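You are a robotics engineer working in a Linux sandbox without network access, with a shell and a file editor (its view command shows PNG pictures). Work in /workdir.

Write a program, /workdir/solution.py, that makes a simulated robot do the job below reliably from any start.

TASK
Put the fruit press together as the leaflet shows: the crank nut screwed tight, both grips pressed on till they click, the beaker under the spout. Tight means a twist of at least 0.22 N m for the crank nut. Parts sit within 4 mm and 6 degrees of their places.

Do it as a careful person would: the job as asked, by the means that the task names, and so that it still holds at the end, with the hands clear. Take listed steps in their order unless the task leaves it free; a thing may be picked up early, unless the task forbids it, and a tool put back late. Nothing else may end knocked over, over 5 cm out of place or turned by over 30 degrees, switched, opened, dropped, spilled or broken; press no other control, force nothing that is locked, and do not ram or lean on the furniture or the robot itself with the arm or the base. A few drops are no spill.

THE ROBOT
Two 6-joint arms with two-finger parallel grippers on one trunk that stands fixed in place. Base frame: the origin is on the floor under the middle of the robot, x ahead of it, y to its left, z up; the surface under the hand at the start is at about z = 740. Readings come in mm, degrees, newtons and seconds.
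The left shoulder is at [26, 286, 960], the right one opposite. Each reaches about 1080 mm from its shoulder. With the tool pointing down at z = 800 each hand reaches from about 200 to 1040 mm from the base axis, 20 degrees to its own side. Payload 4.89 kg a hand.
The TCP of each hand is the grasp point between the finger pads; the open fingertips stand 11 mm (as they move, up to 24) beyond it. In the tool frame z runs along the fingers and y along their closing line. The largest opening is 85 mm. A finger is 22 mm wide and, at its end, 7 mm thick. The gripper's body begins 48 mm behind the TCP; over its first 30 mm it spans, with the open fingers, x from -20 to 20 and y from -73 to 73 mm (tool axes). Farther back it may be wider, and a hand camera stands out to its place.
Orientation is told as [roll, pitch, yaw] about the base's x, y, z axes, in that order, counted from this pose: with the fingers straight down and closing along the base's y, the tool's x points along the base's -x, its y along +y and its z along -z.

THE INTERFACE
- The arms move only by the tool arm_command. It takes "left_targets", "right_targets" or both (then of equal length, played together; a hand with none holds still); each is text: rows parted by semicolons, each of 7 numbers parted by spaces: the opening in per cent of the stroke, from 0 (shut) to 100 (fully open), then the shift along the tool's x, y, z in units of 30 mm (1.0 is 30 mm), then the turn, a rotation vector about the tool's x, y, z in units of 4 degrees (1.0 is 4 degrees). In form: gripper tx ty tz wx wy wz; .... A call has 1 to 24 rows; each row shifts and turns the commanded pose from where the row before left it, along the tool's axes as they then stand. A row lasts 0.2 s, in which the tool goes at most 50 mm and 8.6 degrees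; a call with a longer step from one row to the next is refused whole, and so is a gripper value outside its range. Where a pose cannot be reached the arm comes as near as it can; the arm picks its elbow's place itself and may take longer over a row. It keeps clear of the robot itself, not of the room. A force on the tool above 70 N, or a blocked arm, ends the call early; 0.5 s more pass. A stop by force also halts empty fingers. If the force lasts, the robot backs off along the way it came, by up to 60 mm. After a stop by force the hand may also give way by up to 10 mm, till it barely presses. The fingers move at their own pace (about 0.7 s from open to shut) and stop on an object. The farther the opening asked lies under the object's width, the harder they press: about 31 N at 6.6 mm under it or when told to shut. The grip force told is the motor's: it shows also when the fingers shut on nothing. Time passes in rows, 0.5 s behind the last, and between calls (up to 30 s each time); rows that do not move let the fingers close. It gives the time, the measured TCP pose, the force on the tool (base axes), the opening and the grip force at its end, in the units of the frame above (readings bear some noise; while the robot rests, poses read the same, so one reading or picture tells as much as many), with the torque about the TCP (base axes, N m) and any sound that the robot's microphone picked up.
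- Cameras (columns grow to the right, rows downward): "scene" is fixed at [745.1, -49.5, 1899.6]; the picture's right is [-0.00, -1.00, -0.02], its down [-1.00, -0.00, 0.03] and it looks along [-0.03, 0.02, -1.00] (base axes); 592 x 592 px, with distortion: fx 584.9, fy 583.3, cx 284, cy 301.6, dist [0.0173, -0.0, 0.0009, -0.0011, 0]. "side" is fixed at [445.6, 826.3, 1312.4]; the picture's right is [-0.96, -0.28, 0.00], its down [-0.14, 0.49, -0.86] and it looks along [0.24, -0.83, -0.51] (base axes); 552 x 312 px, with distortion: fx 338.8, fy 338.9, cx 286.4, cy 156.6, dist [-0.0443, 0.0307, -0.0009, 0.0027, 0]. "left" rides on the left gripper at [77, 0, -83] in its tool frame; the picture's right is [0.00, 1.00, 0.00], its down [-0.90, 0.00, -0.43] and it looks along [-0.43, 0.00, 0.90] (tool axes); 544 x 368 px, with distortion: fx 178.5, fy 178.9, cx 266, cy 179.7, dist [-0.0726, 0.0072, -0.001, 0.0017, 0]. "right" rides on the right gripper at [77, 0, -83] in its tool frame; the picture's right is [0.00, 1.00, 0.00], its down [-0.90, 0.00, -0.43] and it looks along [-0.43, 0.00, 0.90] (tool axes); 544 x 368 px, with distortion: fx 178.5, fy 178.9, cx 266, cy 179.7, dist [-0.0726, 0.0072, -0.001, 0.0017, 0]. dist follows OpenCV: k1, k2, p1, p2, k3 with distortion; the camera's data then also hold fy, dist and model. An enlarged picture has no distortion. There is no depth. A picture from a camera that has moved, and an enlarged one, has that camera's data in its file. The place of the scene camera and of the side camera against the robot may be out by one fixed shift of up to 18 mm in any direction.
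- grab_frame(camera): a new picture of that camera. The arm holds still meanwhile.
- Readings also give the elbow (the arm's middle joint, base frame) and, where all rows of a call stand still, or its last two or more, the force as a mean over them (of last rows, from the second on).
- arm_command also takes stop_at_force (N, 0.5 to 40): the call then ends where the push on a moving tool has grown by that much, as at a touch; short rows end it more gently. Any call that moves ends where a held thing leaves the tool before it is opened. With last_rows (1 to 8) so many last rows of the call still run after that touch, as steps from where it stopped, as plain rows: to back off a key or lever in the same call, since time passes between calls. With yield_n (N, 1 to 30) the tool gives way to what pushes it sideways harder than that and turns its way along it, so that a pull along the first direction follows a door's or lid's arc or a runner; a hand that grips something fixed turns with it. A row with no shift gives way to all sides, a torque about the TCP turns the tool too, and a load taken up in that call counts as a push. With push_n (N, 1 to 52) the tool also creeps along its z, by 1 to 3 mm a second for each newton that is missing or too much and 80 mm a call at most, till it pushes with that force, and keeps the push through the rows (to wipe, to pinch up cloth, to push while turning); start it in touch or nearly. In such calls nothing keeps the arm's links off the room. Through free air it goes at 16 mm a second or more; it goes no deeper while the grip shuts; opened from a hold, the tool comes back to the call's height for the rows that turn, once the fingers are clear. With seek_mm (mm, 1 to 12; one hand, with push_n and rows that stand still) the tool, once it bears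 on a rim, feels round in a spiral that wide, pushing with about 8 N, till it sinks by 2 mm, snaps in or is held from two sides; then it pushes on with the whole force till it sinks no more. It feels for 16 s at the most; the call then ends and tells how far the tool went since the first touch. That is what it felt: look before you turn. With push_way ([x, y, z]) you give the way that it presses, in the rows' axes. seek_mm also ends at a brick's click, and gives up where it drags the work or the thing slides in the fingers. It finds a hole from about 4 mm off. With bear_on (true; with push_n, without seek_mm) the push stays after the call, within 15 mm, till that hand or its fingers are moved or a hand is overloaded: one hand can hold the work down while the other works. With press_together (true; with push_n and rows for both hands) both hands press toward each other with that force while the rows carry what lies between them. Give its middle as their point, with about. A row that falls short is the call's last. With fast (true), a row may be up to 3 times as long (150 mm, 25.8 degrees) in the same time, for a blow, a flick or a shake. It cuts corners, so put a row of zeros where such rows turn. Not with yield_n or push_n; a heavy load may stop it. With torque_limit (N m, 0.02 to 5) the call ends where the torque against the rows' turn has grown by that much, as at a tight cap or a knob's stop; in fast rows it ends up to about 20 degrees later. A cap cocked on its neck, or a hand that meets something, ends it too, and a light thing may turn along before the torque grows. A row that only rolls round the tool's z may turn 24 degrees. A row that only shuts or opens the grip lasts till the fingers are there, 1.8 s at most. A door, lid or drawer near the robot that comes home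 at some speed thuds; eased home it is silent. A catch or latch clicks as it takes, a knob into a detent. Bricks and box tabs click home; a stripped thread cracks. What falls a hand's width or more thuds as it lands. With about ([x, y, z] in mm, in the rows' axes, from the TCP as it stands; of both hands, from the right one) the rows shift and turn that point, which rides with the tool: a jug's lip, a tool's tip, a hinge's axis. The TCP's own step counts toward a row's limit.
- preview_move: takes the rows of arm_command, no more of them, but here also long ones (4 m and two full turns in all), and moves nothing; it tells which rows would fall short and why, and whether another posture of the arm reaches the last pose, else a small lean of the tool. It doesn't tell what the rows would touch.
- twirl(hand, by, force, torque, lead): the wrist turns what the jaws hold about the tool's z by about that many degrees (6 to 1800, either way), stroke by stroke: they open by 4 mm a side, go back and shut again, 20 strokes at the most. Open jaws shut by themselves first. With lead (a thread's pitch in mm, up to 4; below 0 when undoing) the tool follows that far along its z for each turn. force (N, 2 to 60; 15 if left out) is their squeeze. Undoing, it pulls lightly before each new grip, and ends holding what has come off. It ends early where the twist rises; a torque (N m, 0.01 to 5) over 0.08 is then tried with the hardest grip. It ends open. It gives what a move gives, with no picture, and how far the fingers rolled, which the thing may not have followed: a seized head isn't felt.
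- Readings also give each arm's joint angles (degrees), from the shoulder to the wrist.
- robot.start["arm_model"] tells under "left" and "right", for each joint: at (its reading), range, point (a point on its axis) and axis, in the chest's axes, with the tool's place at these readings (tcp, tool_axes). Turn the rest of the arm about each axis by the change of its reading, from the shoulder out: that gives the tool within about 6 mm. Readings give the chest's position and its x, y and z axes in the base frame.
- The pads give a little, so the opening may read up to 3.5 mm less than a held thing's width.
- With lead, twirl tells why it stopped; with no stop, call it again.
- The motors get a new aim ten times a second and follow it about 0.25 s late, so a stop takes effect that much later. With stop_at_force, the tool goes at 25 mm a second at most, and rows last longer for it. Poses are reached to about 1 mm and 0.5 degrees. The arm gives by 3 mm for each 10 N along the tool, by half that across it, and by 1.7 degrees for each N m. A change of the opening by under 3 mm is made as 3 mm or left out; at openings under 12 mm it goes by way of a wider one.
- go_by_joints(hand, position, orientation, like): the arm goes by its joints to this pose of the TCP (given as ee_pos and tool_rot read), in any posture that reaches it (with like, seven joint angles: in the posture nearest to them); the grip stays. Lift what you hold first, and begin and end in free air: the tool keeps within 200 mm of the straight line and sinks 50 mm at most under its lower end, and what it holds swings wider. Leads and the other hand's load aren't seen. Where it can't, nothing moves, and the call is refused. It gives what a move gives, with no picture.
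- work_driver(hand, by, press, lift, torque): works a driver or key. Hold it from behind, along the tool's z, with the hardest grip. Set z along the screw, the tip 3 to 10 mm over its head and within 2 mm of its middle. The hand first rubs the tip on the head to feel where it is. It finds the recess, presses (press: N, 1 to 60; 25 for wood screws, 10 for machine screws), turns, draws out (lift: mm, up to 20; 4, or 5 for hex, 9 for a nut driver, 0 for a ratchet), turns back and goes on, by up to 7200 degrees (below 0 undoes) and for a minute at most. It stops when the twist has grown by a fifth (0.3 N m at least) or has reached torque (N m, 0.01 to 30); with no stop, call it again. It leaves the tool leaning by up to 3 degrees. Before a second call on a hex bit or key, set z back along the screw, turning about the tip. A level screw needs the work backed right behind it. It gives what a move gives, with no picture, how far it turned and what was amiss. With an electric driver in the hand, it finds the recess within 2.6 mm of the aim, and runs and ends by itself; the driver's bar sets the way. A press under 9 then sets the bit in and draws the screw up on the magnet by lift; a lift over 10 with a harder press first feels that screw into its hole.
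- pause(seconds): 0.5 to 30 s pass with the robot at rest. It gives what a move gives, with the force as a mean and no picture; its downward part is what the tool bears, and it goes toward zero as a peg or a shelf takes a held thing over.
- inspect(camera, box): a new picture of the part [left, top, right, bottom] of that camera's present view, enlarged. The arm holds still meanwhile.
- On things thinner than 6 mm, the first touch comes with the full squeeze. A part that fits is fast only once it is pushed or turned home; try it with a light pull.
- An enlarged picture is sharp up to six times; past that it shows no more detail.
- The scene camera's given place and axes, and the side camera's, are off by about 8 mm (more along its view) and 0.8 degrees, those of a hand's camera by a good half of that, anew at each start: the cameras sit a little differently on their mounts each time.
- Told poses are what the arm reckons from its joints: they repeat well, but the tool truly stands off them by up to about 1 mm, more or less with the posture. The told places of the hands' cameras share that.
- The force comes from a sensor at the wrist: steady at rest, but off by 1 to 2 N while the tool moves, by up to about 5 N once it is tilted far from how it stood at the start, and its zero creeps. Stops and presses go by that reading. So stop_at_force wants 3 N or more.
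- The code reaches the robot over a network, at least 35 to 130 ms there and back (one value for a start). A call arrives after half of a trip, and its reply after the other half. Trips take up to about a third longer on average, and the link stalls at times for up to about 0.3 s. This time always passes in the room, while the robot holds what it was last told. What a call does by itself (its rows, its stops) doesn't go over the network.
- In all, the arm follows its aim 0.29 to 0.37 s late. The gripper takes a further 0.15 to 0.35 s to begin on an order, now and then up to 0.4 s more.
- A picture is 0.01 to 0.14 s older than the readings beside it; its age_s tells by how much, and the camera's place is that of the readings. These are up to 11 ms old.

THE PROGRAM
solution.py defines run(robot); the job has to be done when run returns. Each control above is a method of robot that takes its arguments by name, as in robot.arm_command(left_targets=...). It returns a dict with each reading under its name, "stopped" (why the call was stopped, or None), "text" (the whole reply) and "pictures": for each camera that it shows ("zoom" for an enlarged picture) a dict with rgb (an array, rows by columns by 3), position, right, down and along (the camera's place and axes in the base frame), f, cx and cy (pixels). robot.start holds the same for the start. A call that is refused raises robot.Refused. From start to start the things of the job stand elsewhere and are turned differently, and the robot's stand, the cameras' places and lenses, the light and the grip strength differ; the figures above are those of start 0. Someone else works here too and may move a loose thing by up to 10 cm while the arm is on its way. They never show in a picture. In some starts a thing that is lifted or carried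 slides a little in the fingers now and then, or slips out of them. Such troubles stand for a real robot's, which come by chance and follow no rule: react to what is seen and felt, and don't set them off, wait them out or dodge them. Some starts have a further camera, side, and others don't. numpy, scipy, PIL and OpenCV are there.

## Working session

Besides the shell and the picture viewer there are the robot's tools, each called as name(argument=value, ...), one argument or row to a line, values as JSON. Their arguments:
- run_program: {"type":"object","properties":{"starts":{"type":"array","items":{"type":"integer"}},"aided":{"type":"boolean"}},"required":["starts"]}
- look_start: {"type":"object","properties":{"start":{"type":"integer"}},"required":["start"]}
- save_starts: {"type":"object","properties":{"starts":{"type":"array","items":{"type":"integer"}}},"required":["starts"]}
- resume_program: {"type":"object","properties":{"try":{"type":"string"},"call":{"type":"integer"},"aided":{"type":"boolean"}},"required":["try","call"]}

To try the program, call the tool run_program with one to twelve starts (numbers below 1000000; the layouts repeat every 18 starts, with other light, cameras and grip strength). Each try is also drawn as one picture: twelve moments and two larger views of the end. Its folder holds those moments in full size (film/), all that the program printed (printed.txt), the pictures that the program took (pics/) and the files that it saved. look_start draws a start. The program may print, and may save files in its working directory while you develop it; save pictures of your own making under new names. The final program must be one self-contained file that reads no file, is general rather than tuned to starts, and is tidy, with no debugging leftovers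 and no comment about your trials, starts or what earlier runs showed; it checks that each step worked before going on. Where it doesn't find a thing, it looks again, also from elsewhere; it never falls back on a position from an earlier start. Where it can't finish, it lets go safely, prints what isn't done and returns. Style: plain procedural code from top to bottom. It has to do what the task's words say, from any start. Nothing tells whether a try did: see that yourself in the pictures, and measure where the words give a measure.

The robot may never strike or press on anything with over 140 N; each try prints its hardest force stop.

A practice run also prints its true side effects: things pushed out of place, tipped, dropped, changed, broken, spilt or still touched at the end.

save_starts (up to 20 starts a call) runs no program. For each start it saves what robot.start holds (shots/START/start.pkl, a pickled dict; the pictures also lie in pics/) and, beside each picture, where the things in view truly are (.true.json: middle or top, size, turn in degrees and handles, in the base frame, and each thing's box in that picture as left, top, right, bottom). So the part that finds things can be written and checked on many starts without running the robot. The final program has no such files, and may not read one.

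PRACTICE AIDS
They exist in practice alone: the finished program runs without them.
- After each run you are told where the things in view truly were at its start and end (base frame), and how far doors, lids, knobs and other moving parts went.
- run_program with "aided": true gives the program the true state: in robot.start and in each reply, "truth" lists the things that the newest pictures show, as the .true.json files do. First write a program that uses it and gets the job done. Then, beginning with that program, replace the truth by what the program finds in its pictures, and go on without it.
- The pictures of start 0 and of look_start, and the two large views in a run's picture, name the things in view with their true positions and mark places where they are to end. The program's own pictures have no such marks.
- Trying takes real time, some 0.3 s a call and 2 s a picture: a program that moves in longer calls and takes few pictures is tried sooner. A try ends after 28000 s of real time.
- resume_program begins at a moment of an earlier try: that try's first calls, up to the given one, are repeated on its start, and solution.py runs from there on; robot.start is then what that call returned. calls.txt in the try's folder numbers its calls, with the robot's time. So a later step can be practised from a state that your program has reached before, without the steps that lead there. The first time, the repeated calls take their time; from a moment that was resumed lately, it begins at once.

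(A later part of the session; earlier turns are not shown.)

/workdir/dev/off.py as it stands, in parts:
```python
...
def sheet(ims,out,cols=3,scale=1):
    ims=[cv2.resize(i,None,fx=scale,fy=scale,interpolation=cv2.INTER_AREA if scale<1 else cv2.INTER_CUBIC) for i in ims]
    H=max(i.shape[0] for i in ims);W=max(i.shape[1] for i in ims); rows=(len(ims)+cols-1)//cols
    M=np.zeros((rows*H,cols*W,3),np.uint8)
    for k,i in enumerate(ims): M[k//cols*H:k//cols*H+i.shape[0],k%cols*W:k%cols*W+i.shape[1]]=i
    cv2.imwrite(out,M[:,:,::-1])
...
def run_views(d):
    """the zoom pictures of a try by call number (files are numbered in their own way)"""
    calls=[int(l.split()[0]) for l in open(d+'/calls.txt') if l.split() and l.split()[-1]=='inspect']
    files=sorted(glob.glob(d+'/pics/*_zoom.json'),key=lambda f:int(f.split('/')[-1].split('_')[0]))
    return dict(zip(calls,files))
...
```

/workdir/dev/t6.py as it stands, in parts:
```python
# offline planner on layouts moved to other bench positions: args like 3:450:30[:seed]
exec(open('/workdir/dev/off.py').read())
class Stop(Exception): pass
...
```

```bash
cd /workdir
for s in 45 50 35 24 28 36 48 62 56; do echo "== $s"; grep -E "SETBACK|CRASH|END|shove|follow|not there|put down" runs/021_start$s/log.txt | cut -c1-130 | head -14; done; awk '/STEP 17/,0' runs/021_start36/log.txt | grep -v anchor | cut -c1-220 | head -70
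```

```text
== 45
210#121 SETBACK a part slipped out of the fingers
941#526 SETBACK the fingers did not close on the stave
954#533 SETBACK the stave is gone from its place
974#547 shove left [217.2 362.4 767.4] [ -0.  117.8   0. ] [-0.6 -0.  -0.8] -90 3
992#551 SETBACK the stave cannot be grasped
1285#730 SETBACK a part slipped out of the fingers
1802#970 END cpu 194
== 50
1002#538 SETBACK the fingers did not close on the stave
1415#691 put down right grip [ 440.6 -329.7  751.3]
1426#695 SETBACK the grip has to be grasped anew
1485#738 put down right grip [ 420.5 -289.7  751.4]
1496#742 SETBACK the grip has to be grasped anew
1635#822 END cpu 197
== 35
920#519 shove left [563.  286.  779.3] [ 1.7 87.8  0. ] [ 0.  0. -1.] -90 3
934#523 SETBACK the stave cannot be grasped
1454#759 END cpu 157
== 24
758#407 SETBACK a pose is out of reach
1046#550 SETBACK a pose is out of reach
1690#809 SETBACK the beaker does not find its place
1725#836 END cpu 191
== 28
165#94 SETBACK a part slipped out of the fingers
291#170 SETBACK a part slipped out of the fingers
370#226 SETBACK a part slipped out of the fingers
561#334 SETBACK a part slipped out of the fingers
962#552 SETBACK a part slipped out of the fingers
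1600#836 SETBACK the grip cannot be set in as it is held
1601#837 SETBACK the grip cannot be set in as it is held
1602#838 SETBACK the grip cannot be set in as it is held
1603#839 put down right grip [ 419.2 -279.4  751.2]
1718#903 SETBACK the beaker does not find its place
1748#926 END cpu 176
== 36
292#169 SETBACK a part slipped out of the fingers
555#316 SETBACK a pose is out of reach
849#450 SETBACK a part slipped out of the fingers
1054#560 SETBACK a pose is out of reach
1126#603 shove left [651.4 312.7 779.1] [  -6.9 -169.     0. ] [ 0.  0. -1.] 90 3
1143#607 SETBACK the stave cannot be grasped
1674#812 SETBACK the grip does not find its place
1743#866 SETBACK the grip is not home
1755#872 SETBACK the grip is gone from its place
1863#943 SETBACK the grip is gone from its place
1878#955 SETBACK the grip is gone from its place
1986#1027 SETBACK the grip is gone from its place
2106#1103 SETBACK the grip has moved
2134#1117 SETBACK the fingers did not close on the grip
== 48
842#452 SETBACK a part slipped out of the fingers
1020#545 shove left [390.5 302.8 779.1] [ 3.2 63.3  0. ] [ 0.  0. -1.] -90 3
1033#549 SETBACK the stave cannot be grasped
1126#599 SETBACK the fingers did not close on the hoop
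1642#814 END cpu 173
== 62
957#518 shove left [592.3 426.9 779.3] [ 2.4 38.8  0. ] [ 0.  0. -1.] 90 3
975#523 SETBACK the stave cannot be grasped
1393#670 SETBACK the grip is gone from its place
1565#782 END cpu 159
== 56
1509#753 END cpu 166
1567#751 STEP 17 cpu 170
1575#757 update [ 588.1 -480.4  753.2] 95 3 1 gr66
1575#757 pick grip right [ 588.7 -481.1  750.7] size 23 37 cost 3.8 tilt 40 True
1581#760   last look 0.33 0.5 23
1585#762   shut 22.4 30.6 [-3.0, 0.1, 2.0]
1600#770   held right grip [38. 38. 35. 29. 29.] [-0.  -0.1 -0.6 -1.4 -1.5 -1.5] 0.8
1605#773   feel right 4.3 [-1.8, -0.2, 3.1] [ 2.7  0.2 -3.4  0.   0.1 -0.2]
1605#773   set True -1.8 [-1.8, -0.2, 3.1]
1609#779   sight grip [52. 57.] [-0.4 -0.9  1.6 -0.3  0.3  2.9]
1621#783   feel right 13.4 [-1.4, 0.1, 2.3] [ -0.2   0.8 -13.4   0.   -0.1   0.3]
1621#784     reply arm_command ['heard: snap'] ['stopped', 'text', 'heard', 'truth', 'pictures']
1622#784   pressed 14 -1.9 [-1.4, 0.1, 13.6] 0
1624#789   sight grip [47. 48.] [ 0.5 -0.1  0.8 -1.7  0.7 -0.6]
1624#789 STEP 18 cpu 174
1636#795 update [ 844.7 -467.9  752.1] 95 3 1 gr71
1636#795 pick grip right [ 845.  -467.1  752.5] size 23 37 cost 4.2 tilt 25 True
1641#798   last look 0.71 0.3 32
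1644#799   feel right 2.8 [-1.4, -1.4, 1.9] [ 0.8  0.2 -2.7 -0.3 -0.6 -0.3]
1645#800   shut 22.4 31.1 [-1.0, -0.5, 2.9]
1659#807   held right grip [48. 65. 65. 35. 53.] [ 1.1  0.1 -1.6  0.3  4.2 -0.6] 2.7
1663#810   feel right 16.2 [-2.7, 0.5, 4.4] [-15.1   0.5  -5.7   0.2   0.2  -0. ]
1663#810   set True 10.1 [-2.7, 0.5, 4.4]
1665#811   bore {} 9.6 [-9.5  0.2 -2.4  0.1 -0.4  0.1]
1665#812     reply arm_command ['the right tool went since the first touch: [25.2, 7.2, -29.6]', 'stopped in row 5 (right hand): it sank and bears again, or is held from two sides; the commanded pose is now the measured 
1674#812   bore {'seek_mm': 3.5} -20.2 [ 5.9  0.8 34.2  0.7  1.8  0.1]
1674#812 SETBACK the grip does not find its place
1679#820   held right grip [24. 36. 60. 21. 27.] [  0.3  -0.6 -11.    0.2  -2.2  -0.3] 10.9
1682#826   held right grip [32. 43. 37. 32. 35.] [-5.9 -0.2  0.2  0.2 -1.6 -0.4] 5.9
1694#833   held right grip [35. 56. 30. 36. 48.] [  1.8   0.9 -11.2   1.4 -35.7  -1.6] 13.0
1703#839   held right grip [55. 56. 42. 47. 40.] [-0.1  0.6 -0.5 -1.  -2.4  0.3] 0.9
1708#842   feel right 12.9 [-1.4, -1.0, 3.0] [ -5.8   0.9 -11.5   0.1  -0.4   0. ]
1708#842   set True 6.9 [-1.4, -1.0, 3.0]
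1710#843   bore {} 3.1 [-3.3 -0.6 -2.   0.1 -0.1  0.1]
1712#845     reply arm_command ['heard: thud'] ['stopped', 'text', 'heard', 'truth', 'pictures']
1713#849   sight grip [24. 23.] [-2.3 -1.   0.2 -0.2  3.   1.1]
1727#857   sight grip [27. 28.] [-0.   0.  -0.9 -0.7  0.7 -1.3]
1743#866   sight grip [26. 26.] [ 0.7 -0.8 -1.1 -3.9  0.6  0.8]
1743#866 SETBACK the grip is not home
1755#872 update [822.7 -66.2 978.9] 95 3 1 
1755#872 SETBACK the grip is gone from its place
1765#880 update [822.7 -66.2 772. ] 160 4 0 
1845#938 update [750.1 -20.3 751.5] 700 32 1 be53 gr46
1863#943 update [938.6  -2.5 753.4] 95 2 1 gr62
1863#943 SETBACK the grip is gone from its place
1872#951 update [938.6  -2.5 772. ] 160 4 1 gr47
1878#955 update [941.4  -1.5 755.5] 95 2 1 gr51
1878#955 SETBACK the grip is gone from its place
1887#963 update [941.4  -1.5 772. ] 160 4 1 
1967#1021 update [750.1 -20.3 751.5] 700 32 1 be56 gr43
1986#1027 update [ 939.2 -101.8  756.3] 95 3 1 gr33
1986#1027 SETBACK the grip is gone from its place
1995#1035 update [ 939.2 -101.8  772. ] 160 4 1 
2074#1093 update [750.1 -20.3 751.5] 700 32 1 be55 gr38
2094#1099 update [687.1 116.9 763.8] 95 3 1 gr50
2094#1099 pick grip left [687.7 119.2 769. ] size 23 37 cost 9.5 tilt 30 True
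2106#1103   last look 0.2 0.6 40
2106#1103 SETBACK the grip has moved
2120#1111 update [687.7 119.2 769. ] 95 3 1 gr45
2120#1111 pick grip left [688.2 119.8 769.8] size 23 37 cost 21.0 tilt 36 False
2128#1114   last look 0.2 0.6 39
2132#1116   shut 0.0 22.3 [20.0, 0.6, 0.8]
2134#1117 SETBACK the fingers did not close on the grip
2147#1124 update [688.1 119.9 770. ] 95 3 1 
2147#1124 SETBACK the grip is gone from its place
2156#1132 update [688.1 119.9 772. ] 160 4 1 be56 gr57
2164#1138 update [615.7 180.9 764.3] 95 3 1 gr47
2164#1138 SETBACK the grip cannot be grasped
2171#1144 update [607.7 124.2 760.7] 95 3 1 
2171#1144 SETBACK the grip is gone from its place
2180#1152 update [607.7 124.2 772. ] 160 4 1 be59
```

View /workdir/runs/021_start36/film.png

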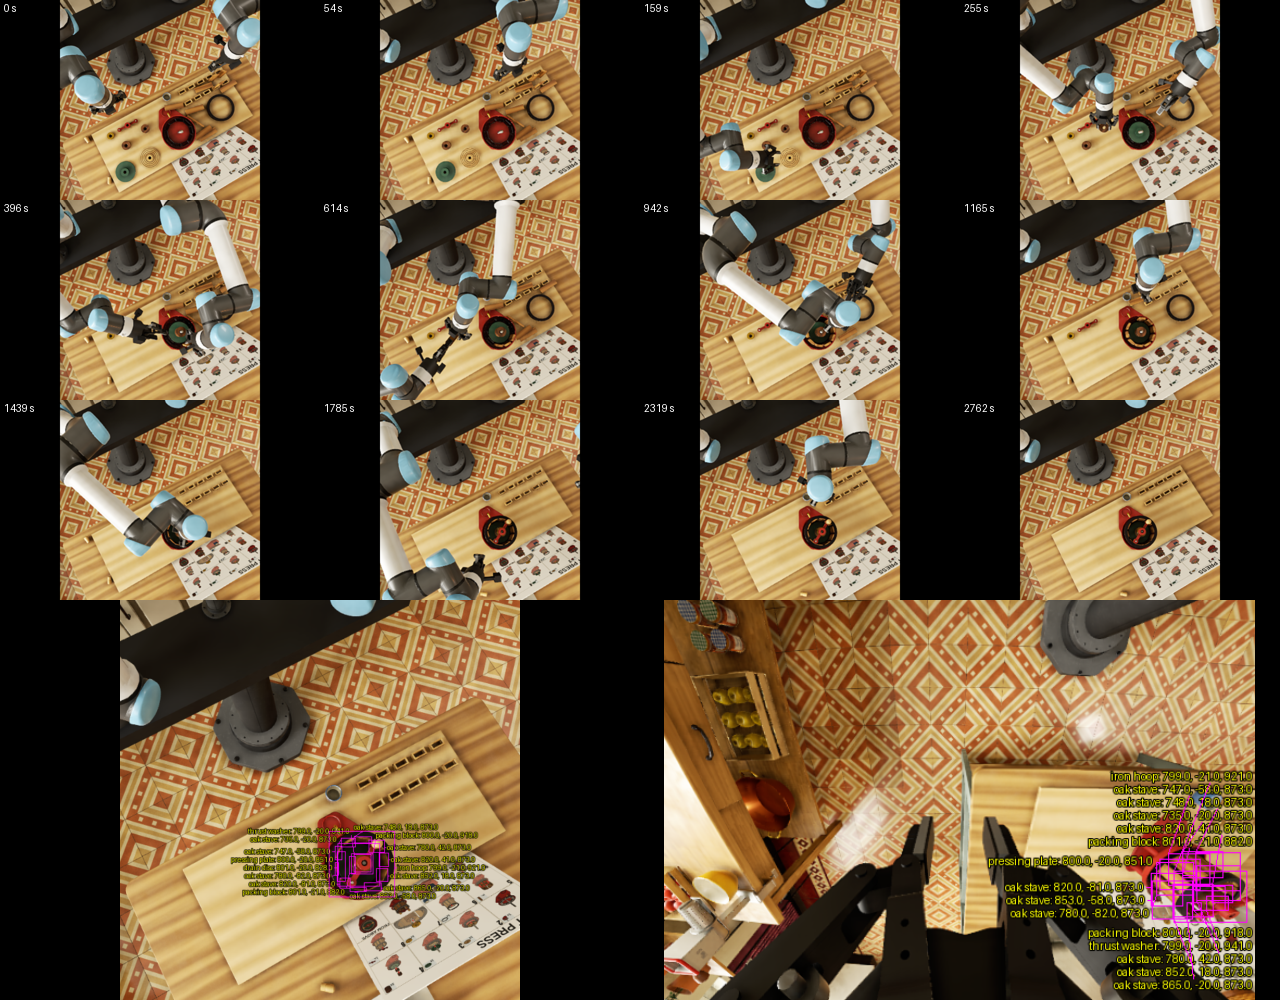

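```bash
cd /workdir && export OMP_NUM_THREADS=1 && ls runs/021_start36/v0[78]*.jpg | tr '\n' ' '; awk '/STEP 16/,0' runs/021_start36/log.txt | sed -n 1,75p | cut -c1-200 | grep -vE "update|last look"; python - <<'EOF'
import cv2,numpy as np,glob
d='/workdir/runs/021_start36/'
ims=[cv2.imread(d+f) for f in ('v0807_held.jpg','v0839_held.jpg','v0849_sight.jpg')]
ims=[i[:,-1088:] for i in ims]
cv2.imwrite('/workdir/tmp/a.png',np.vstack(ims))
EOF
```

```text
runs/021_start36/v0708_sight.jpg runs/021_start36/v0717_last.jpg runs/021_start36/v0726_held.jpg runs/021_start36/v0738_sight.jpg runs/021_start36/v0751_sight.jpg runs/021_start36/v0760_last.jpg runs/021_start36/v0770_held.jpg runs/021_start36/v0779_sight.jpg runs/021_start36/v0789_sight.jpg runs/021_start36/v0798_last.jpg runs/021_start36/v0807_held.jpg runs/021_start36/v0820_held.jpg runs/021_start36/v0826_held.jpg runs/021_start36/v0833_held.jpg runs/021_start36/v0839_held.jpg runs/021_start36/v0849_sight.jpg runs/021_start36/v0857_sight.jpg runs/021_start36/v0866_sight.jpg 1323#708 STEP 16 cpu 167
1330#714 pick crank right [ 630.1 -244.6  764.7] size 32 46 cost 2.3 tilt 1 True
1341#719   shut 31.6 30.9 [-2.6, -0.6, 0.6]
1349#724   anchor left [-0.3 -0.1  0.8 -0.2] 0.55 245
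1349#726   anchor right [ 0.3 -0.2 -0.  -0.1] 0.4 202
1349#726   held right crank [60. 60. 55. 48. 33. 32. 33. 34. 23.] [ 0.1  0.4 -0.3  0.4  0.3  0.5] 0.5
1353#729   feel right 6.2 [-2.0, -1.1, -0.2] [ 0.1  0.2 -6.2  0.1 -0.  -0.1]
1353#729   set True 0.2 [-2.0, -1.1, -0.2]
1362#736   anchor left [-0.6  0.   0.6 -0.1] 0.53 245
1362#738   anchor right [ 0.5 -0.1  0.1 -0.2] 0.48 237
1362#738   sight crank [16. 72.] [-0.7  0.1 10.8  0.2  0.3 69.7]
1371#742     reply twirl ['fingers rolled: 940.0', 'strokes: 6'] ['stopped', 'text', 'fingers rolled', 'strokes', 'truth', 'pictures']
1439#742   twirl [ -0.2  -0.2 240.3] None 48.1 148.9
1439#743     reply twirl ['fingers rolled: 720.0', 'strokes: 5'] ['stopped', 'text', 'fingers rolled', 'strokes', 'truth', 'pictures']
1494#743   twirl [ -0.1  -0.2 236.3] None 47.2 148.5
1494#744     reply twirl ['fingers rolled: 360.0', 'strokes: 3'] ['stopped', 'text', 'fingers rolled', 'strokes', 'truth', 'pictures']
1526#744   twirl [ -0.   -0.3 234.2] None 47.2 148.5
1526#745     reply twirl ['fingers rolled: 181.0', 'strokes: 4', 'stopped: the twist at the wrist rose to the torque asked for'] ['stopped', 'text', 'fingers rolled', 'strokes', 'truth', 'pictures']
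1564#745   twirl [  0.1  -0.3 233.8] the twist at the wrist rose to the torque asked for 46.7 -20.7
1567#749   anchor left [ 0.5  0.4 -0.3  0.1] 0.46 315
1567#751   anchor right [ 0.4 -0.6  0.3 -0. ] 0.46 259
1567#751   sight crank [27. 60.] [ -0.1  -0.4  -0.    0.2   0.3 147.7]
1567#751 STEP 17 cpu 170
1575#757 pick grip right [ 588.7 -481.1  750.7] size 23 37 cost 3.8 tilt 40 True
1585#762   shut 22.4 30.6 [-3.0, 0.1, 2.0]
1600#768   anchor left [-0.7  0.4  0.4 -0.2] 0.61 199
1600#770   held right grip [38. 38. 35. 29. 29.] [-0.  -0.1 -0.6 -1.4 -1.5 -1.5] 0.8
1605#773   feel right 4.3 [-1.8, -0.2, 3.1] [ 2.7  0.2 -3.4  0.   0.1 -0.2]
1605#773   set True -1.8 [-1.8, -0.2, 3.1]
1609#777   anchor left [-0.8  0.1  0.3 -0. ] 0.6 199
1609#779   anchor right [ 0.2  0.1  0.  -0.2] 0.54 137
1609#779   sight grip [52. 57.] [-0.4 -0.9  1.6 -0.3  0.3  2.9]
1621#783   feel right 13.4 [-1.4, 0.1, 2.3] [ -0.2   0.8 -13.4   0.   -0.1   0.3]
1621#784     reply arm_command ['heard: snap'] ['stopped', 'text', 'heard', 'truth', 'pictures']
1622#784   pressed 14 -1.9 [-1.4, 0.1, 13.6] 0
1624#787   anchor left [ 0.6  0.4 -0.  -0.1] 0.47 310
1624#789   anchor right [ 0.4 -0.2  0.9 -0. ] 0.54 225
1624#789   sight grip [47. 48.] [ 0.5 -0.1  0.8 -1.7  0.7 -0.6]
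1624#789 STEP 18 cpu 174
1636#795 pick grip right [ 845.  -467.1  752.5] size 23 37 cost 4.2 tilt 25 True
1644#799   feel right 2.8 [-1.4, -1.4, 1.9] [ 0.8  0.2 -2.7 -0.3 -0.6 -0.3]
1645#800   shut 22.4 31.1 [-1.0, -0.5, 2.9]
1659#805   anchor left [-0.5  0.1  0.5 -0.3] 0.56 277
1659#807   held right grip [48. 65. 65. 35. 53.] [ 1.1  0.1 -1.6  0.3  4.2 -0.6] 2.7
1663#810   feel right 16.2 [-2.7, 0.5, 4.4] [-15.1   0.5  -5.7   0.2   0.2  -0. ]
1663#810   set True 10.1 [-2.7, 0.5, 4.4]
1665#811   bore {} 9.6 [-9.5  0.2 -2.4  0.1 -0.4  0.1]
1665#812     reply arm_command ['the right tool went since the first touch: [25.2, 7.2, -29.6]', 'stopped in row 5 (right hand): it sank and bears again, or is held from two sides; the commanded pose 
1674#812   bore {'seek_mm': 3.5} -20.2 [ 5.9  0.8 34.2  0.7  1.8  0.1]
1674#812 SETBACK the grip does not find its place
1679#818   anchor left [-0.8  0.8  0.2 -0.3] 0.55 258
1679#820   held right grip [24. 36. 60. 21. 27.] [  0.3  -0.6 -11.    0.2  -2.2  -0.3] 10.9
1682#824   anchor left [-0.6  0.6  0.8 -0.1] 0.54 293
1682#826   held right grip [32. 43. 37. 32. 35.] [-5.9 -0.2  0.2  0.2 -1.6 -0.4] 5.9
1694#831   anchor left [-0.3  0.2  0.6  0.1] 0.54 232
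1694#833   held right grip [35. 56. 30. 36. 48.] [  1.8   0.9 -11.2   1.4 -35.7  -1.6] 13.0
1703#837   anchor left [-0.9  0.4  0.1 -0. ] 0.57 192
1703#839   anchor right [-0.1  0.1  0.9  0.1] 0.42 110
1703#839   held right grip [55. 56. 42. 47. 40.] [-0.1  0.6 -0.5 -1.  -2.4  0.3] 0.9
1708#842   feel right 12.9 [-1.4, -1.0, 3.0] [ -5.8   0.9 -11.5   0.1  -0.4   0. ]
1708#842   set True 6.9 [-1.4, -1.0, 3.0]
1710#843   bore {} 3.1 [-3.3 -0.6 -2.   0.1 -0.1  0.1]
1712#845     reply arm_command ['heard: thud'] ['stopped', 'text', 'heard', 'truth', 'pictures']
1713#847   anchor left [-0.9  0.4  0.4  0.1] 0.59 192
1713#849   anchor right [ 0.2 -0.1  1.1  0.1] 0.47 173
1713#849   sight grip [24. 23.] [-2.3 -1.   0.2 -0.2  3.   1.1]
1727#857   sight grip [27. 28.] [-0.   0.  -0.9 -0.7  0.7 -1.3]
1743#866   sight grip [26. 26.] [ 0.7 -0.8 -1.1 -3.9  0.6  0.8]
1743#866 SETBACK the grip is not home
```

View /workdir/tmp/a.png

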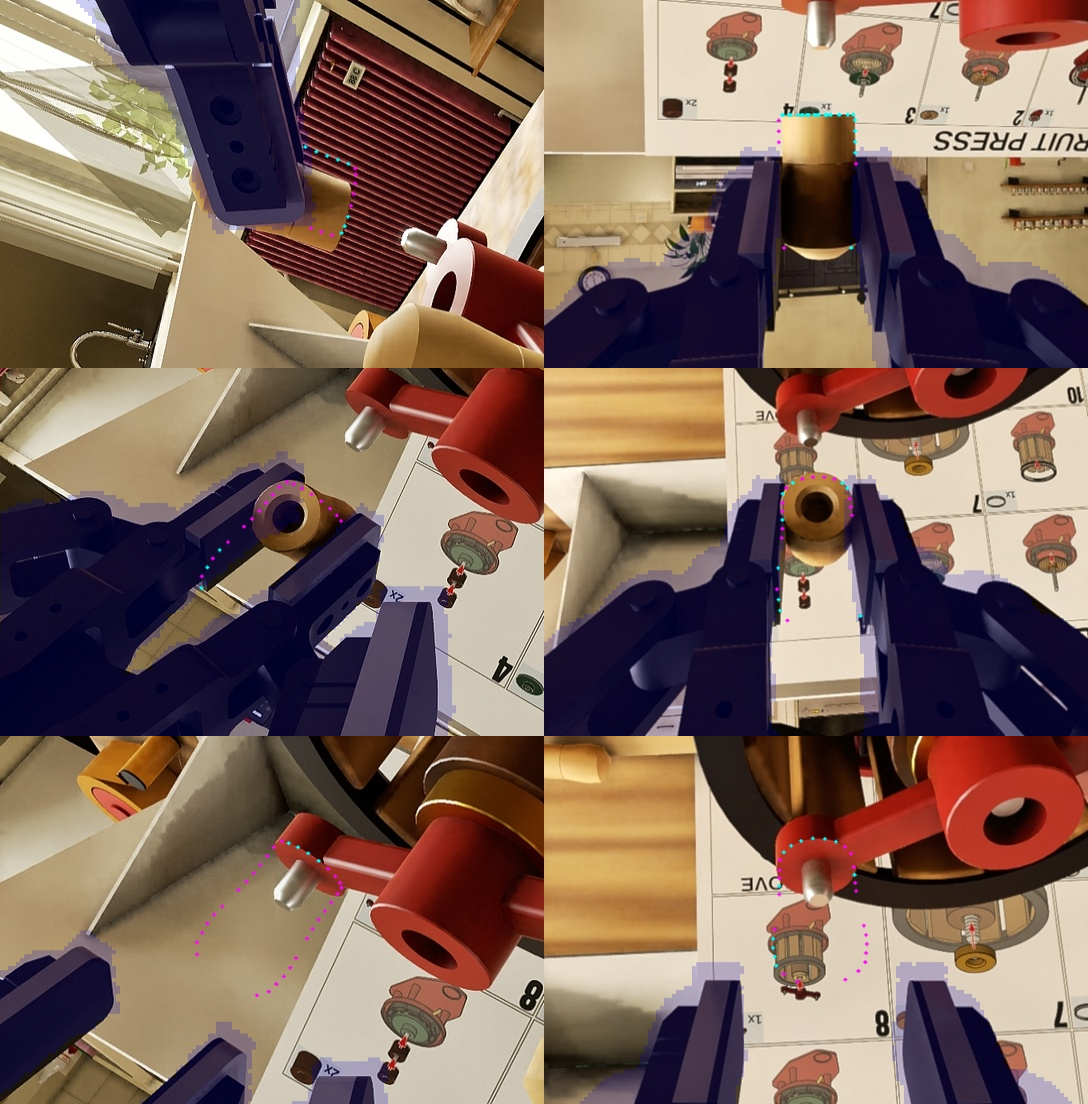

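```bash
cd /workdir && grep -nE "force|thud" runs/021_start36/log.txt | cut -c1-260 | head; awk -F'#' '$1>2180' runs/021_start36/log.txt | cut -c1-170 | head -50; cat src/55_fit.py; sed -n 1,80p src/50_edges.py
```

```text
171:845#450     reply arm_command ['heard: thud', 'stopped in row 12 (left hand): the held thing left the tool; the commanded pose is now the measured one'] ['stopped', 'text', 'heard', 'stopped in row 12 (left hand)', 'truth', 'pictures']
347:1712#845     reply arm_command ['heard: thud'] ['stopped', 'text', 'heard', 'truth', 'pictures']
404:2706#1479     reply arm_command ['stops so far: 1, the hardest at 70 N', 'stopped in row 1 (left hand): the force on the tool passed its limit at 70 N (the readings are from after the stop); the commanded pose is now the measured one'] ['stopped', 'text', 
2265#1210 update [750.1 -20.3 751.5] 700 32 1 be54 gr34
2285#1216 update [940.2 159.3 756.8] 95 3 1 gr41
2285#1216 SETBACK the grip cannot be grasped
2367#1274 update [750.1 -20.3 751.5] 700 32 2 be53 gr43
2385#1278 update [939.2  -2.5 754.1] 95 2 1 gr44
2385#1278 SETBACK the grip is gone from its place
2395#1286 update [939.2  -2.5 772. ] 160 4 1 
2480#1344 update [750.1 -20.3 751.5] 700 32 1 be53 gr40
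2496#1346 update [939.4  -2.5 754.2] 95 1 1 gr31
2496#1346 SETBACK the grip cannot be grasped
2577#1404 update [750.1 -20.3 751.5] 700 32 2 be51 gr40
2596#1410 update [677.4 116.7 765.7] 95 3 1 gr42
2596#1410 SETBACK the grip cannot be grasped
2676#1468 update [750.1 -20.3 751.5] 700 32 2 be54 gr39
2695#1474 update [614.8 117.4 763.1] 95 3 2 be56 gr45
2695#1474 pick grip left [677.3 118.1 764.5] size 23 28 cost 12.8 tilt 30 True
2702#1477   last look 0.4 0.6 40
2706#1478   feel left 1.9 [2.1, 0.8, 1.5] [ 0.6  0.3 -1.8  0.5 -0.   0.1]
2706#1479     reply arm_command ['stops so far: 1, the hardest at 70 N', 'stopped in row 1 (left hand): the force on the tool passed its limit at 70 N (the readings are f
2707#1479   shut 0.0 24.6 [-0.5, 2.5, 3.9]
2707#1480     reply arm_command ['stops so far: 1, the hardest at 70 N'] ['stopped', 'text', 'stops so far', 'truth', 'pictures']
2709#1480 SETBACK the fingers did not close on the grip
2709#1481     reply arm_command ['stops so far: 1, the hardest at 70 N'] ['stopped', 'text', 'stops so far', 'truth', 'pictures']
2711#1482     reply arm_command ['stops so far: 1, the hardest at 70 N'] ['stopped', 'text', 'stops so far', 'truth', 'pictures']
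2716#1484     reply arm_command ['stops so far: 1, the hardest at 70 N'] ['stopped', 'text', 'stops so far', 'truth', 'pictures']
2718#1486     reply arm_command ['stops so far: 1, the hardest at 70 N'] ['stopped', 'text', 'stops so far', 'truth', 'pictures']
2720#1487 update [677.1 118.5 764.6] 95 3 1 gr47
2720#1487 SETBACK the grip cannot be grasped
2720#1488     reply arm_command ['stops so far: 1, the hardest at 70 N'] ['stopped', 'text', 'stops so far', 'truth', 'pictures']
2725#1490     reply arm_command ['stops so far: 1, the hardest at 70 N'] ['stopped', 'text', 'stops so far', 'truth', 'pictures']
2728#1492     reply arm_command ['stops so far: 1, the hardest at 70 N'] ['stopped', 'text', 'stops so far', 'truth', 'pictures']
2730#1493 update [612.9 125.4 761. ] 95 3 1 gr44
2730#1493 SETBACK the grip cannot be grasped
2730#1494     reply arm_command ['stops so far: 1, the hardest at 70 N'] ['stopped', 'text', 'stops so far', 'truth', 'pictures']
2732#1496     reply arm_command ['stops so far: 1, the hardest at 70 N'] ['stopped', 'text', 'stops so far', 'truth', 'pictures']
2735#1498     reply arm_command ['stops so far: 1, the hardest at 70 N'] ['stopped', 'text', 'stops so far', 'truth', 'pictures']
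2737#1499 update [676.9 124.4 765.3] 95 3 1 
2737#1499 SETBACK the grip is gone from its place
2737#1500     reply arm_command ['stops so far: 1, the hardest at 70 N'] ['stopped', 'text', 'stops so far', 'truth', 'pictures']
2740#1502     reply arm_command ['stops so far: 1, the hardest at 70 N'] ['stopped', 'text', 'stops so far', 'truth', 'pictures']
2742#1504     reply arm_command ['stops so far: 1, the hardest at 70 N'] ['stopped', 'text', 'stops so far', 'truth', 'pictures']
2744#1506     reply arm_command ['stops so far: 1, the hardest at 70 N'] ['stopped', 'text', 'stops so far', 'truth', 'pictures']
2746#1507 update [676.9 124.4 772. ] 160 4 1 be58 gr47
2746#1508     reply arm_command ['stops so far: 1, the hardest at 70 N'] ['stopped', 'text', 'stops so far', 'truth', 'pictures']
2748#1510     reply arm_command ['stops so far: 1, the hardest at 70 N'] ['stopped', 'text', 'stops so far', 'truth', 'pictures']
2752#1512     reply arm_command ['stops so far: 1, the hardest at 70 N'] ['stopped', 'text', 'stops so far', 'truth', 'pictures']
2755#1513 update [680.5 117.7 762.1] 95 3 1 
2755#1513 SETBACK the grip is gone from its place
2755#1514     reply arm_command ['stops so far: 1, the hardest at 70 N'] ['stopped', 'text', 'stops so far', 'truth', 'pictures']
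2760#1515     reply arm_command ['stops so far: 1, the hardest at 70 N'] ['stopped', 'text', 'stops so far', 'truth', 'pictures']


# ---------------------------------------------------------------- fitting shapes to edges
# A shape's outline is a table with one row for each short piece of edge: point, direction and the normals of its two faces.
# The flank of a round body is given by a point on its axis, with its radius and flare in the last two columns.

def edge_rows(a, b, face_a, face_b, pitch):
    a, b = np.asarray(a, float), np.asarray(b, float)
    count = max(1, int(round(np.linalg.norm(b - a) / pitch)))
    points = a + (b - a) * ((np.arange(count) + 0.5) / count)[:, None]
    return np.c_[points, np.tile(np.r_[unit(b - a), face_a, face_b, 0, 0], (count, 1))]


def prism(corners, low, high, pitch=5.0, sides=True):
    """Outline of an upright prism on an anticlockwise polygon; without sides, of its top alone."""
    corners = np.c_[corners, np.zeros(len(corners))]
    normals = unit(np.cross(np.roll(corners, -1, 0) - corners, Z))
    rows = []
    for a, b, before, normal in zip(corners, np.roll(corners, -1, 0), np.roll(normals, 1, 0), normals):
        rows.append(edge_rows(a + high * Z, b + high * Z, Z, normal, pitch))
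        if sides:
            rows += [edge_rows(a + low * Z, b + low * Z, -Z, normal, pitch), edge_rows(a + low * Z, a + high * Z, before, normal, pitch)]
    return np.vstack(rows)


def rectangle(x, y):
    return np.array([[x, y], [-x, y], [-x, -y], [x, -y]], float)


def ring(radius, z, face_a=(0, 1), face_b=(0, 1), pitch=4.0):
    """Outline of a circle whose faces have these normals (outward, upward)."""
    angles = np.linspace(0, 2 * np.pi, int(np.clip(2 * np.pi * radius / pitch, 10, 72)), endpoint=False)
    out = np.c_[np.cos(angles), np.sin(angles), 0 * angles]
    return np.c_[out * radius + z * Z, np.cross(Z, out), out * face_a[0] + face_a[1] * Z, out * face_b[0] + face_b[1] * Z, 0 * out[:, :2]]


def lathe(profile, pitch=4.0):
    """Outline of a turned shape, from its profile of (radius, height) corners, bottom to top."""
    profile = np.array(profile, float)
    normals = unit(np.diff(profile, axis=0)[:, ::-1] * [1, -1])
    rows = [ring(r, z, before, after, pitch) for (r, z), before, after in zip(profile[1:], normals, normals[1:]) if before @ after < 0.6]
    for (r0, z0), (r1, z1), side in [(a, b, side) for a, b in zip(profile, profile[1:]) for side in (-1, 1) if b[1] - a[1] > 3]:
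        rows.append(edge_rows(z0 * Z, z1 * Z, X, -X, pitch))
        rows[-1][:, 12], rows[-1][:, 13] = side * np.interp(rows[-1][:, 2], [z0, z1], [r0, r1]), side * (r1 - r0) / (z1 - z0)
    return np.vstack(rows)


def placed_outline(T, outline):
    turned = outline[:, :12].reshape(-1, 4, 3) @ T[:3, :3].T
    turned[:, 0] += T[:3, 3]
    return np.c_[turned.reshape(-1, 12), outline[:, 12:]]


def shape_of(outline, solids):
    """A shape: its outline, the solids that fill it, points all over it, and its measures."""
    points = np.vstack([outline[:, :3] + outline[:, 12:13] * side for side in (X, Y)])
    middle, half = (points.max(0) + points.min(0)) / 2, (points.max(0) - points.min(0)) / 2
    grid = np.stack(np.meshgrid(*[np.linspace(-h, h, int(min(h, 60) / 2) + 2) for h in half]), -1).reshape(-1, 3) + middle
    skin = np.unique(np.vstack([points, grid[distance(solids, grid) < 0.1]]), axis=0)
    coarse = skin[np.unique(np.round(skin / 16), axis=0, return_index=True)[1]]
    return Record(outline=np.random.default_rng(0).permutation(outline), solids=solids, middle=middle, half=np.round(half),
                  skin=skin, balls=np.c_[coarse, np.full(len(coarse), 5.0)], reach=np.linalg.norm(points, axis=1).max())


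def hidden(points, eye, solids):
    """Which points lie behind one of the solids, seen from the eye."""
    sight, blocked = unit(eye - points), np.zeros(len(points), bool)
    offset = np.reshape([s.pose[:3, 3] for s in solids], (-1, 1, 3)) - points
    nearest, reach = (offset * sight).sum(2), np.reshape([s.reach for s in solids], (-1, 1))
    close = (reach**2 - (offset**2).sum(2) + nearest**2 > 0) & (nearest > -reach)
    for k in np.flatnonzero(close.any(1)):
        s, which = solids[k], np.flatnonzero(close[k] & ~blocked)
        p, d = apply(s.back, points[which]), sight[which] @ s.pose[:3, :3] + 1e-9
        low, high = (-s.half + 0.6 - p) / d, (s.half - 0.6 - p) / d
        enter, leave = np.minimum(low, high).max(1, initial=1.0), np.maximum(low, high).min(1)
        through = leave > enter
        if s.bore is not None and through.any():
            stops = p[:, None, :2] + d[:, None, :2] * (enter[:, None] + np.outer(leave - enter, np.arange(9) / 8))[:, :, None]
            radii = np.hypot(stops[..., 0], stops[..., 1])
            through &= (radii.min(1) < s.half[0] - 0.6) & (radii.max(1) > s.bore + 0.6)
        blocked[which] = through
    return blocked


def in_sight(view, points):
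    """Which points are inside a picture and not behind the robot."""
    height, breadth = view.rgb.shape[:2]
    column, row = np.rint(np.clip(project(view, points), 0, [breadth - 1, height - 1])).astype(int).T
    inside = (row > 2) & (row < height - 3) & (column > 2) & (column < breadth - 3)
    return inside & (np.linalg.norm(points - view.eye, axis=1) < view.depth[row // 4, column // 4])


def pixel_size(view, point):
    return np.linalg.norm(point - view.eye) / view.f


def showing(views, point, spare=0.0):
    """The views in which a point appears."""
    halves = [np.array(view.rgb.shape[1::-1]) / 2 for view in views]
    return [study(view) for view, half in zip(views, halves) if np.all(np.abs(project(view, point) - half) < half + spare / pixel_size(view, point))]


def visible(shape, T, view, solids):
    """Points and directions, in the shape's own frame, of the pieces of its outline that a view should show."""
    rows, eye = shape.outline, apply(inv(T), view.eye)
    side, sight = unit(np.cross(Z, eye)), unit(eye - rows[:, :3])
    facing = ((rows[:, 6:9] * sight).sum(1) > 0) | ((rows[:, 9:12] * sight).sum(1) > 0)
    rows = rows[facing & (np.abs((rows[:, 3:6] * sight).sum(1)) < 0.96)]
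    pieces = np.c_[rows[:, :3] + rows[:, 12:13] * side, rows[:, 3:6] + rows[:, 13:] * side]
    pieces = pieces[in_sight(view, apply(T, pieces[:, :3]))]
    pieces = pieces[~hidden(pieces[:, :3], eye, shape.solids)]
    return pieces[~hidden(apply(T, pieces[:, :3]), view.eye, near(solids, T[:3, 3], 200 + shape.reach))]


def misfits(view, T, pieces, reach):
    """For pieces of edge: normals in the picture, pixel offsets to the nearest like edge (inf if none), and its number."""
    pixels = project(view, apply(T, pieces[:, :3]))
    normals = unit((project(view, apply(T, pieces[:, :3] + pieces[:, 3:])) - pixels)[:, ::-1] * [-1, 1])
    index = view.tree.query(edge_keys(pixels, np.arctan2(normals[:, 1], normals[:, 0])), distance_upper_bound=reach + 2.2)[1]
    index = np.minimum(index, len(view.edges) - 1)
    offset = view.edges[index] - pixels
    alike = (np.abs((view.normals[index] * normals).sum(1)) > 0.93) & (np.linalg.norm(offset, axis=1) < reach + 1.5)
    return normals, np.where(alike, (offset * normals).sum(1), np.inf), index


def refine(shape, T, views, solids=(), reaches=(4, 3, 2, 1.5, 1, 1, 0.7), stiffness=(0.02,) * 6):
    """Shift and turn a shape until its outline lies on the edges of all views. Stiffness holds its own axes back."""
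    views = showing(views, T[:3, 3], shape.reach)
    for step, reach in enumerate(reaches):
        if step % 4 == 0:
            seen = [visible(shape, T, view, solids) for view in views]
        normal, pull = np.diag(np.array(stiffness, float)), np.zeros(6)
        for view, pieces in zip(views, seen):
            size = pixel_size(view, T[:3, 3])
            normals, offset, _ = misfits(view, T, pieces, max(1.5 * reach / size, 1.5))
            points, normals, offset = (v[np.isfinite(offset)] for v in (pieces[:, :3], normals, offset))
            p = apply(view.back @ T, points)
            gradient = np.c_[normals, -(normals * p[:, :2]).sum(1) / p[:, 2]] * view.f / p[:, 2:] @ (view.back @ T)[:3, :3]
            J = np.c_[gradient, np.radians(np.cross(points, gradient))]
            weight = 1 / (1 + (offset / max(0.6 * reach / size, 0.6)) ** 2) ** 2
            normal += J.T @ (J * weight[:, None])
            pull += J.T @ (offset * weight)
        T = T @ twist(np.linalg.solve(normal, pull))
    return T


def support(shape, T, views, solids=(), claim=False, least=300):
    """The share of the shape's visible outline that lies on unclaimed edges; it is less if under least pieces show."""
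    hits, counts = [0.0], [0]
    for view in showing(views, T[:3, 3], shape.reach):
        _, offset, index = misfits(view, T, visible(shape, T, view, solids), 2.5)
        size = pixel_size(view, T[:3, 3])
        hits.append(np.exp(-0.5 * (offset / max(0.9, 0.6 / size)) ** 2) @ ~view.claimed[index])
        counts.append(len(offset))
        owned = index[np.abs(offset) < max(1.5, 1 / size)]
        if claim and len(owned):
            gap, owner = cKDTree(view.tree.data[owned]).query(view.tree.data, distance_upper_bound=3.5 / size)
            close = np.flatnonzero(np.isfinite(gap))
            owner = owned[owner[close]]
            view.claimed[close] |= np.abs(((view.edges[close] - view.edges[owner]) * view.normals[owner]).sum(1)) < 1.2
    return sum(hits) / max(sum(counts) + 10, min(1.4 * len(shape.outline), least))

# ---------------------------------------------------------------- edges in pictures

BINS = 12
ANGLE_WEIGHT = 3.5


def robot_depth(view):
    """For each block of 4 x 4 pixels of a picture, how far off the robot's own body is; infinite where it does not show."""
    height, breadth = view.rgb.shape[:2]
    body = view.body[np.linalg.norm(view.body[:, :3] - view.eye, axis=1) > view.body[:, 3] + 28]
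    offset, depth = body[:, :3] - view.eye, []
    tangent = (offset**2).sum(1) - (body[:, 3] + 1.5) ** 2
    for sight in unit(rays(view, np.mgrid[1.5:breadth + 1.5:4, 1.5:height + 1.5:4].T)):
        along = sight @ offset.T
        chord = along**2 - tangent
        depth.append(np.where((chord > 0) & (along > 0), along - np.sqrt(np.abs(chord)), np.inf).min(1, initial=np.inf))
    return np.array(depth, np.float32)


def masked(view, rows, columns):
    return np.isfinite(view.depth[rows // 4, columns // 4])


def study(view):
    """Find the sharp colour edges of a view to a fraction of a pixel, and index them by place and direction."""
    if hasattr(view, "tree"):
        return view
    image = cv2.GaussianBlur(view.rgb.astype(np.float32), (0, 0), 0.9)
    image = np.log(image + 30)
    grey = image.mean(2, keepdims=True)
    image = grey + 1.4 * (image - grey)
    gx, gy = (cv2.Scharr(image, -1, *order) / 32 for order in ((1, 0), (0, 1)))
    xx, xy, yy = (gx * gx).mean(2), (gx * gy).mean(2), (gy * gy).mean(2)
    strength = np.sqrt((xx + yy) / 2 + np.hypot((xx - yy) / 2, xy))
    angle = 0.5 * np.arctan2(cv2.GaussianBlur(2 * xy, (0, 0), 1.2), cv2.GaussianBlur(xx - yy, (0, 0), 1.2))
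    nx, ny = np.cos(angle), np.sin(angle)
    rows, columns = np.indices(strength.shape, np.float32)
    beside = {k: cv2.remap(strength, columns + k * nx, rows + k * ny, cv2.INTER_LINEAR, borderMode=cv2.BORDER_REPLICATE) for k in (-3, -1, 1, 3)}
    view.depth = robot_depth(view)
    peak = (strength >= beside[1]) & (strength > beside[-1])
    sharp = strength - np.minimum(beside[3], beside[-3]) / 2 - (beside[3] + beside[-3]) / 4
    peak &= sharp > 0.3 * strength
    weak, strong = peak & (sharp > 0.0045), peak & (sharp > 0.011)
    labels, _ = ndimage.label(weak, np.ones((3, 3)))
    kept = (np.bincount(labels[strong], minlength=labels.max() + 1) >= 3) & (np.bincount(labels.ravel()) >= 7)
    edge = weak & kept[labels]
    offset = 0.5 * (beside[1] - beside[-1])[edge] / (2 * strength - beside[1] - beside[-1])[edge]
    view.normals = np.c_[nx[edge], ny[edge]]
    view.cells = np.nonzero(edge)
    view.edges = np.c_[columns[edge], rows[edge]] + offset[:, None] * view.normals
    view.angles = angle[edge] % np.pi
    view.tree = cKDTree(edge_keys(view.edges, view.angles))
    view.claimed = np.zeros(len(view.edges), bool)
    map_edges(view)
    return view


def map_edges(view):
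    """For each direction, a half-size map of how near the unclaimed edges are, less the mean round about."""
    blur, maps = max(1.2, 1.25 * view.scale), []
    covered = masked(view, *np.indices(view.rgb.shape[:2])[:, ::2, ::2])
    for k in range(BINS):
        alike = (np.abs((view.angles - k * np.pi / BINS + np.pi / 2) % np.pi - np.pi / 2) < 1.1 * np.pi / BINS) & ~view.claimed
        free = np.ones(covered.shape, np.uint8)
        free[view.cells[0][alike] // 2, view.cells[1][alike] // 2] = 0
        close = np.exp(-np.minimum(cv2.distanceTransform(free, cv2.DIST_L2, 3), 50) / blur)
        maps.append(close - cv2.blur(close, (int(10 * blur) | 1,) * 2))
    view.pull = np.where(covered, -128, np.rint(100 * np.array(maps))).astype(np.int8)


def edge_keys(pixels, angles):
    return np.c_[pixels, ANGLE_WEIGHT * np.cos(2 * angles), ANGLE_WEIGHT * np.sin(2 * angles)]
```

```bash
cd /workdir && export OMP_NUM_THREADS=1 && cat > tmp/v36.py <<'EOF'
exec(open('/workdir/dev/off.py').read())
R=run_views('/workdir/runs/021_start36')
cs=[c for c in R if 866<c<960]; print(cs)
pick=[868,870,872,874,876,878,880,941,943]
ims=[]
for c in pick:
    c=min(cs,key=lambda k:abs(k-c)); im=cv2.imread(R[c][:-4]+'png')[:,:,::-1].copy(); im=cv2.resize(im,(544,368)); cv2.putText(im,str(c),(5,20),0,.7,(255,255,0),2); ims.append(im)
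sheet(ims,'/workdir/tmp/a.png',3)
EOF
python tmp/v36.py
```

```text
[868, 870, 872, 874, 876, 878, 880, 882, 884, 886, 888, 890, 892, 894, 896, 898, 900, 902, 904, 907, 909, 911, 913, 915, 917, 919, 921, 923, 925, 927, 929, 931, 932, 933, 934, 935, 936, 937, 938, 941, 943, 945, 947, 949, 951, 953, 955, 957, 959]
```

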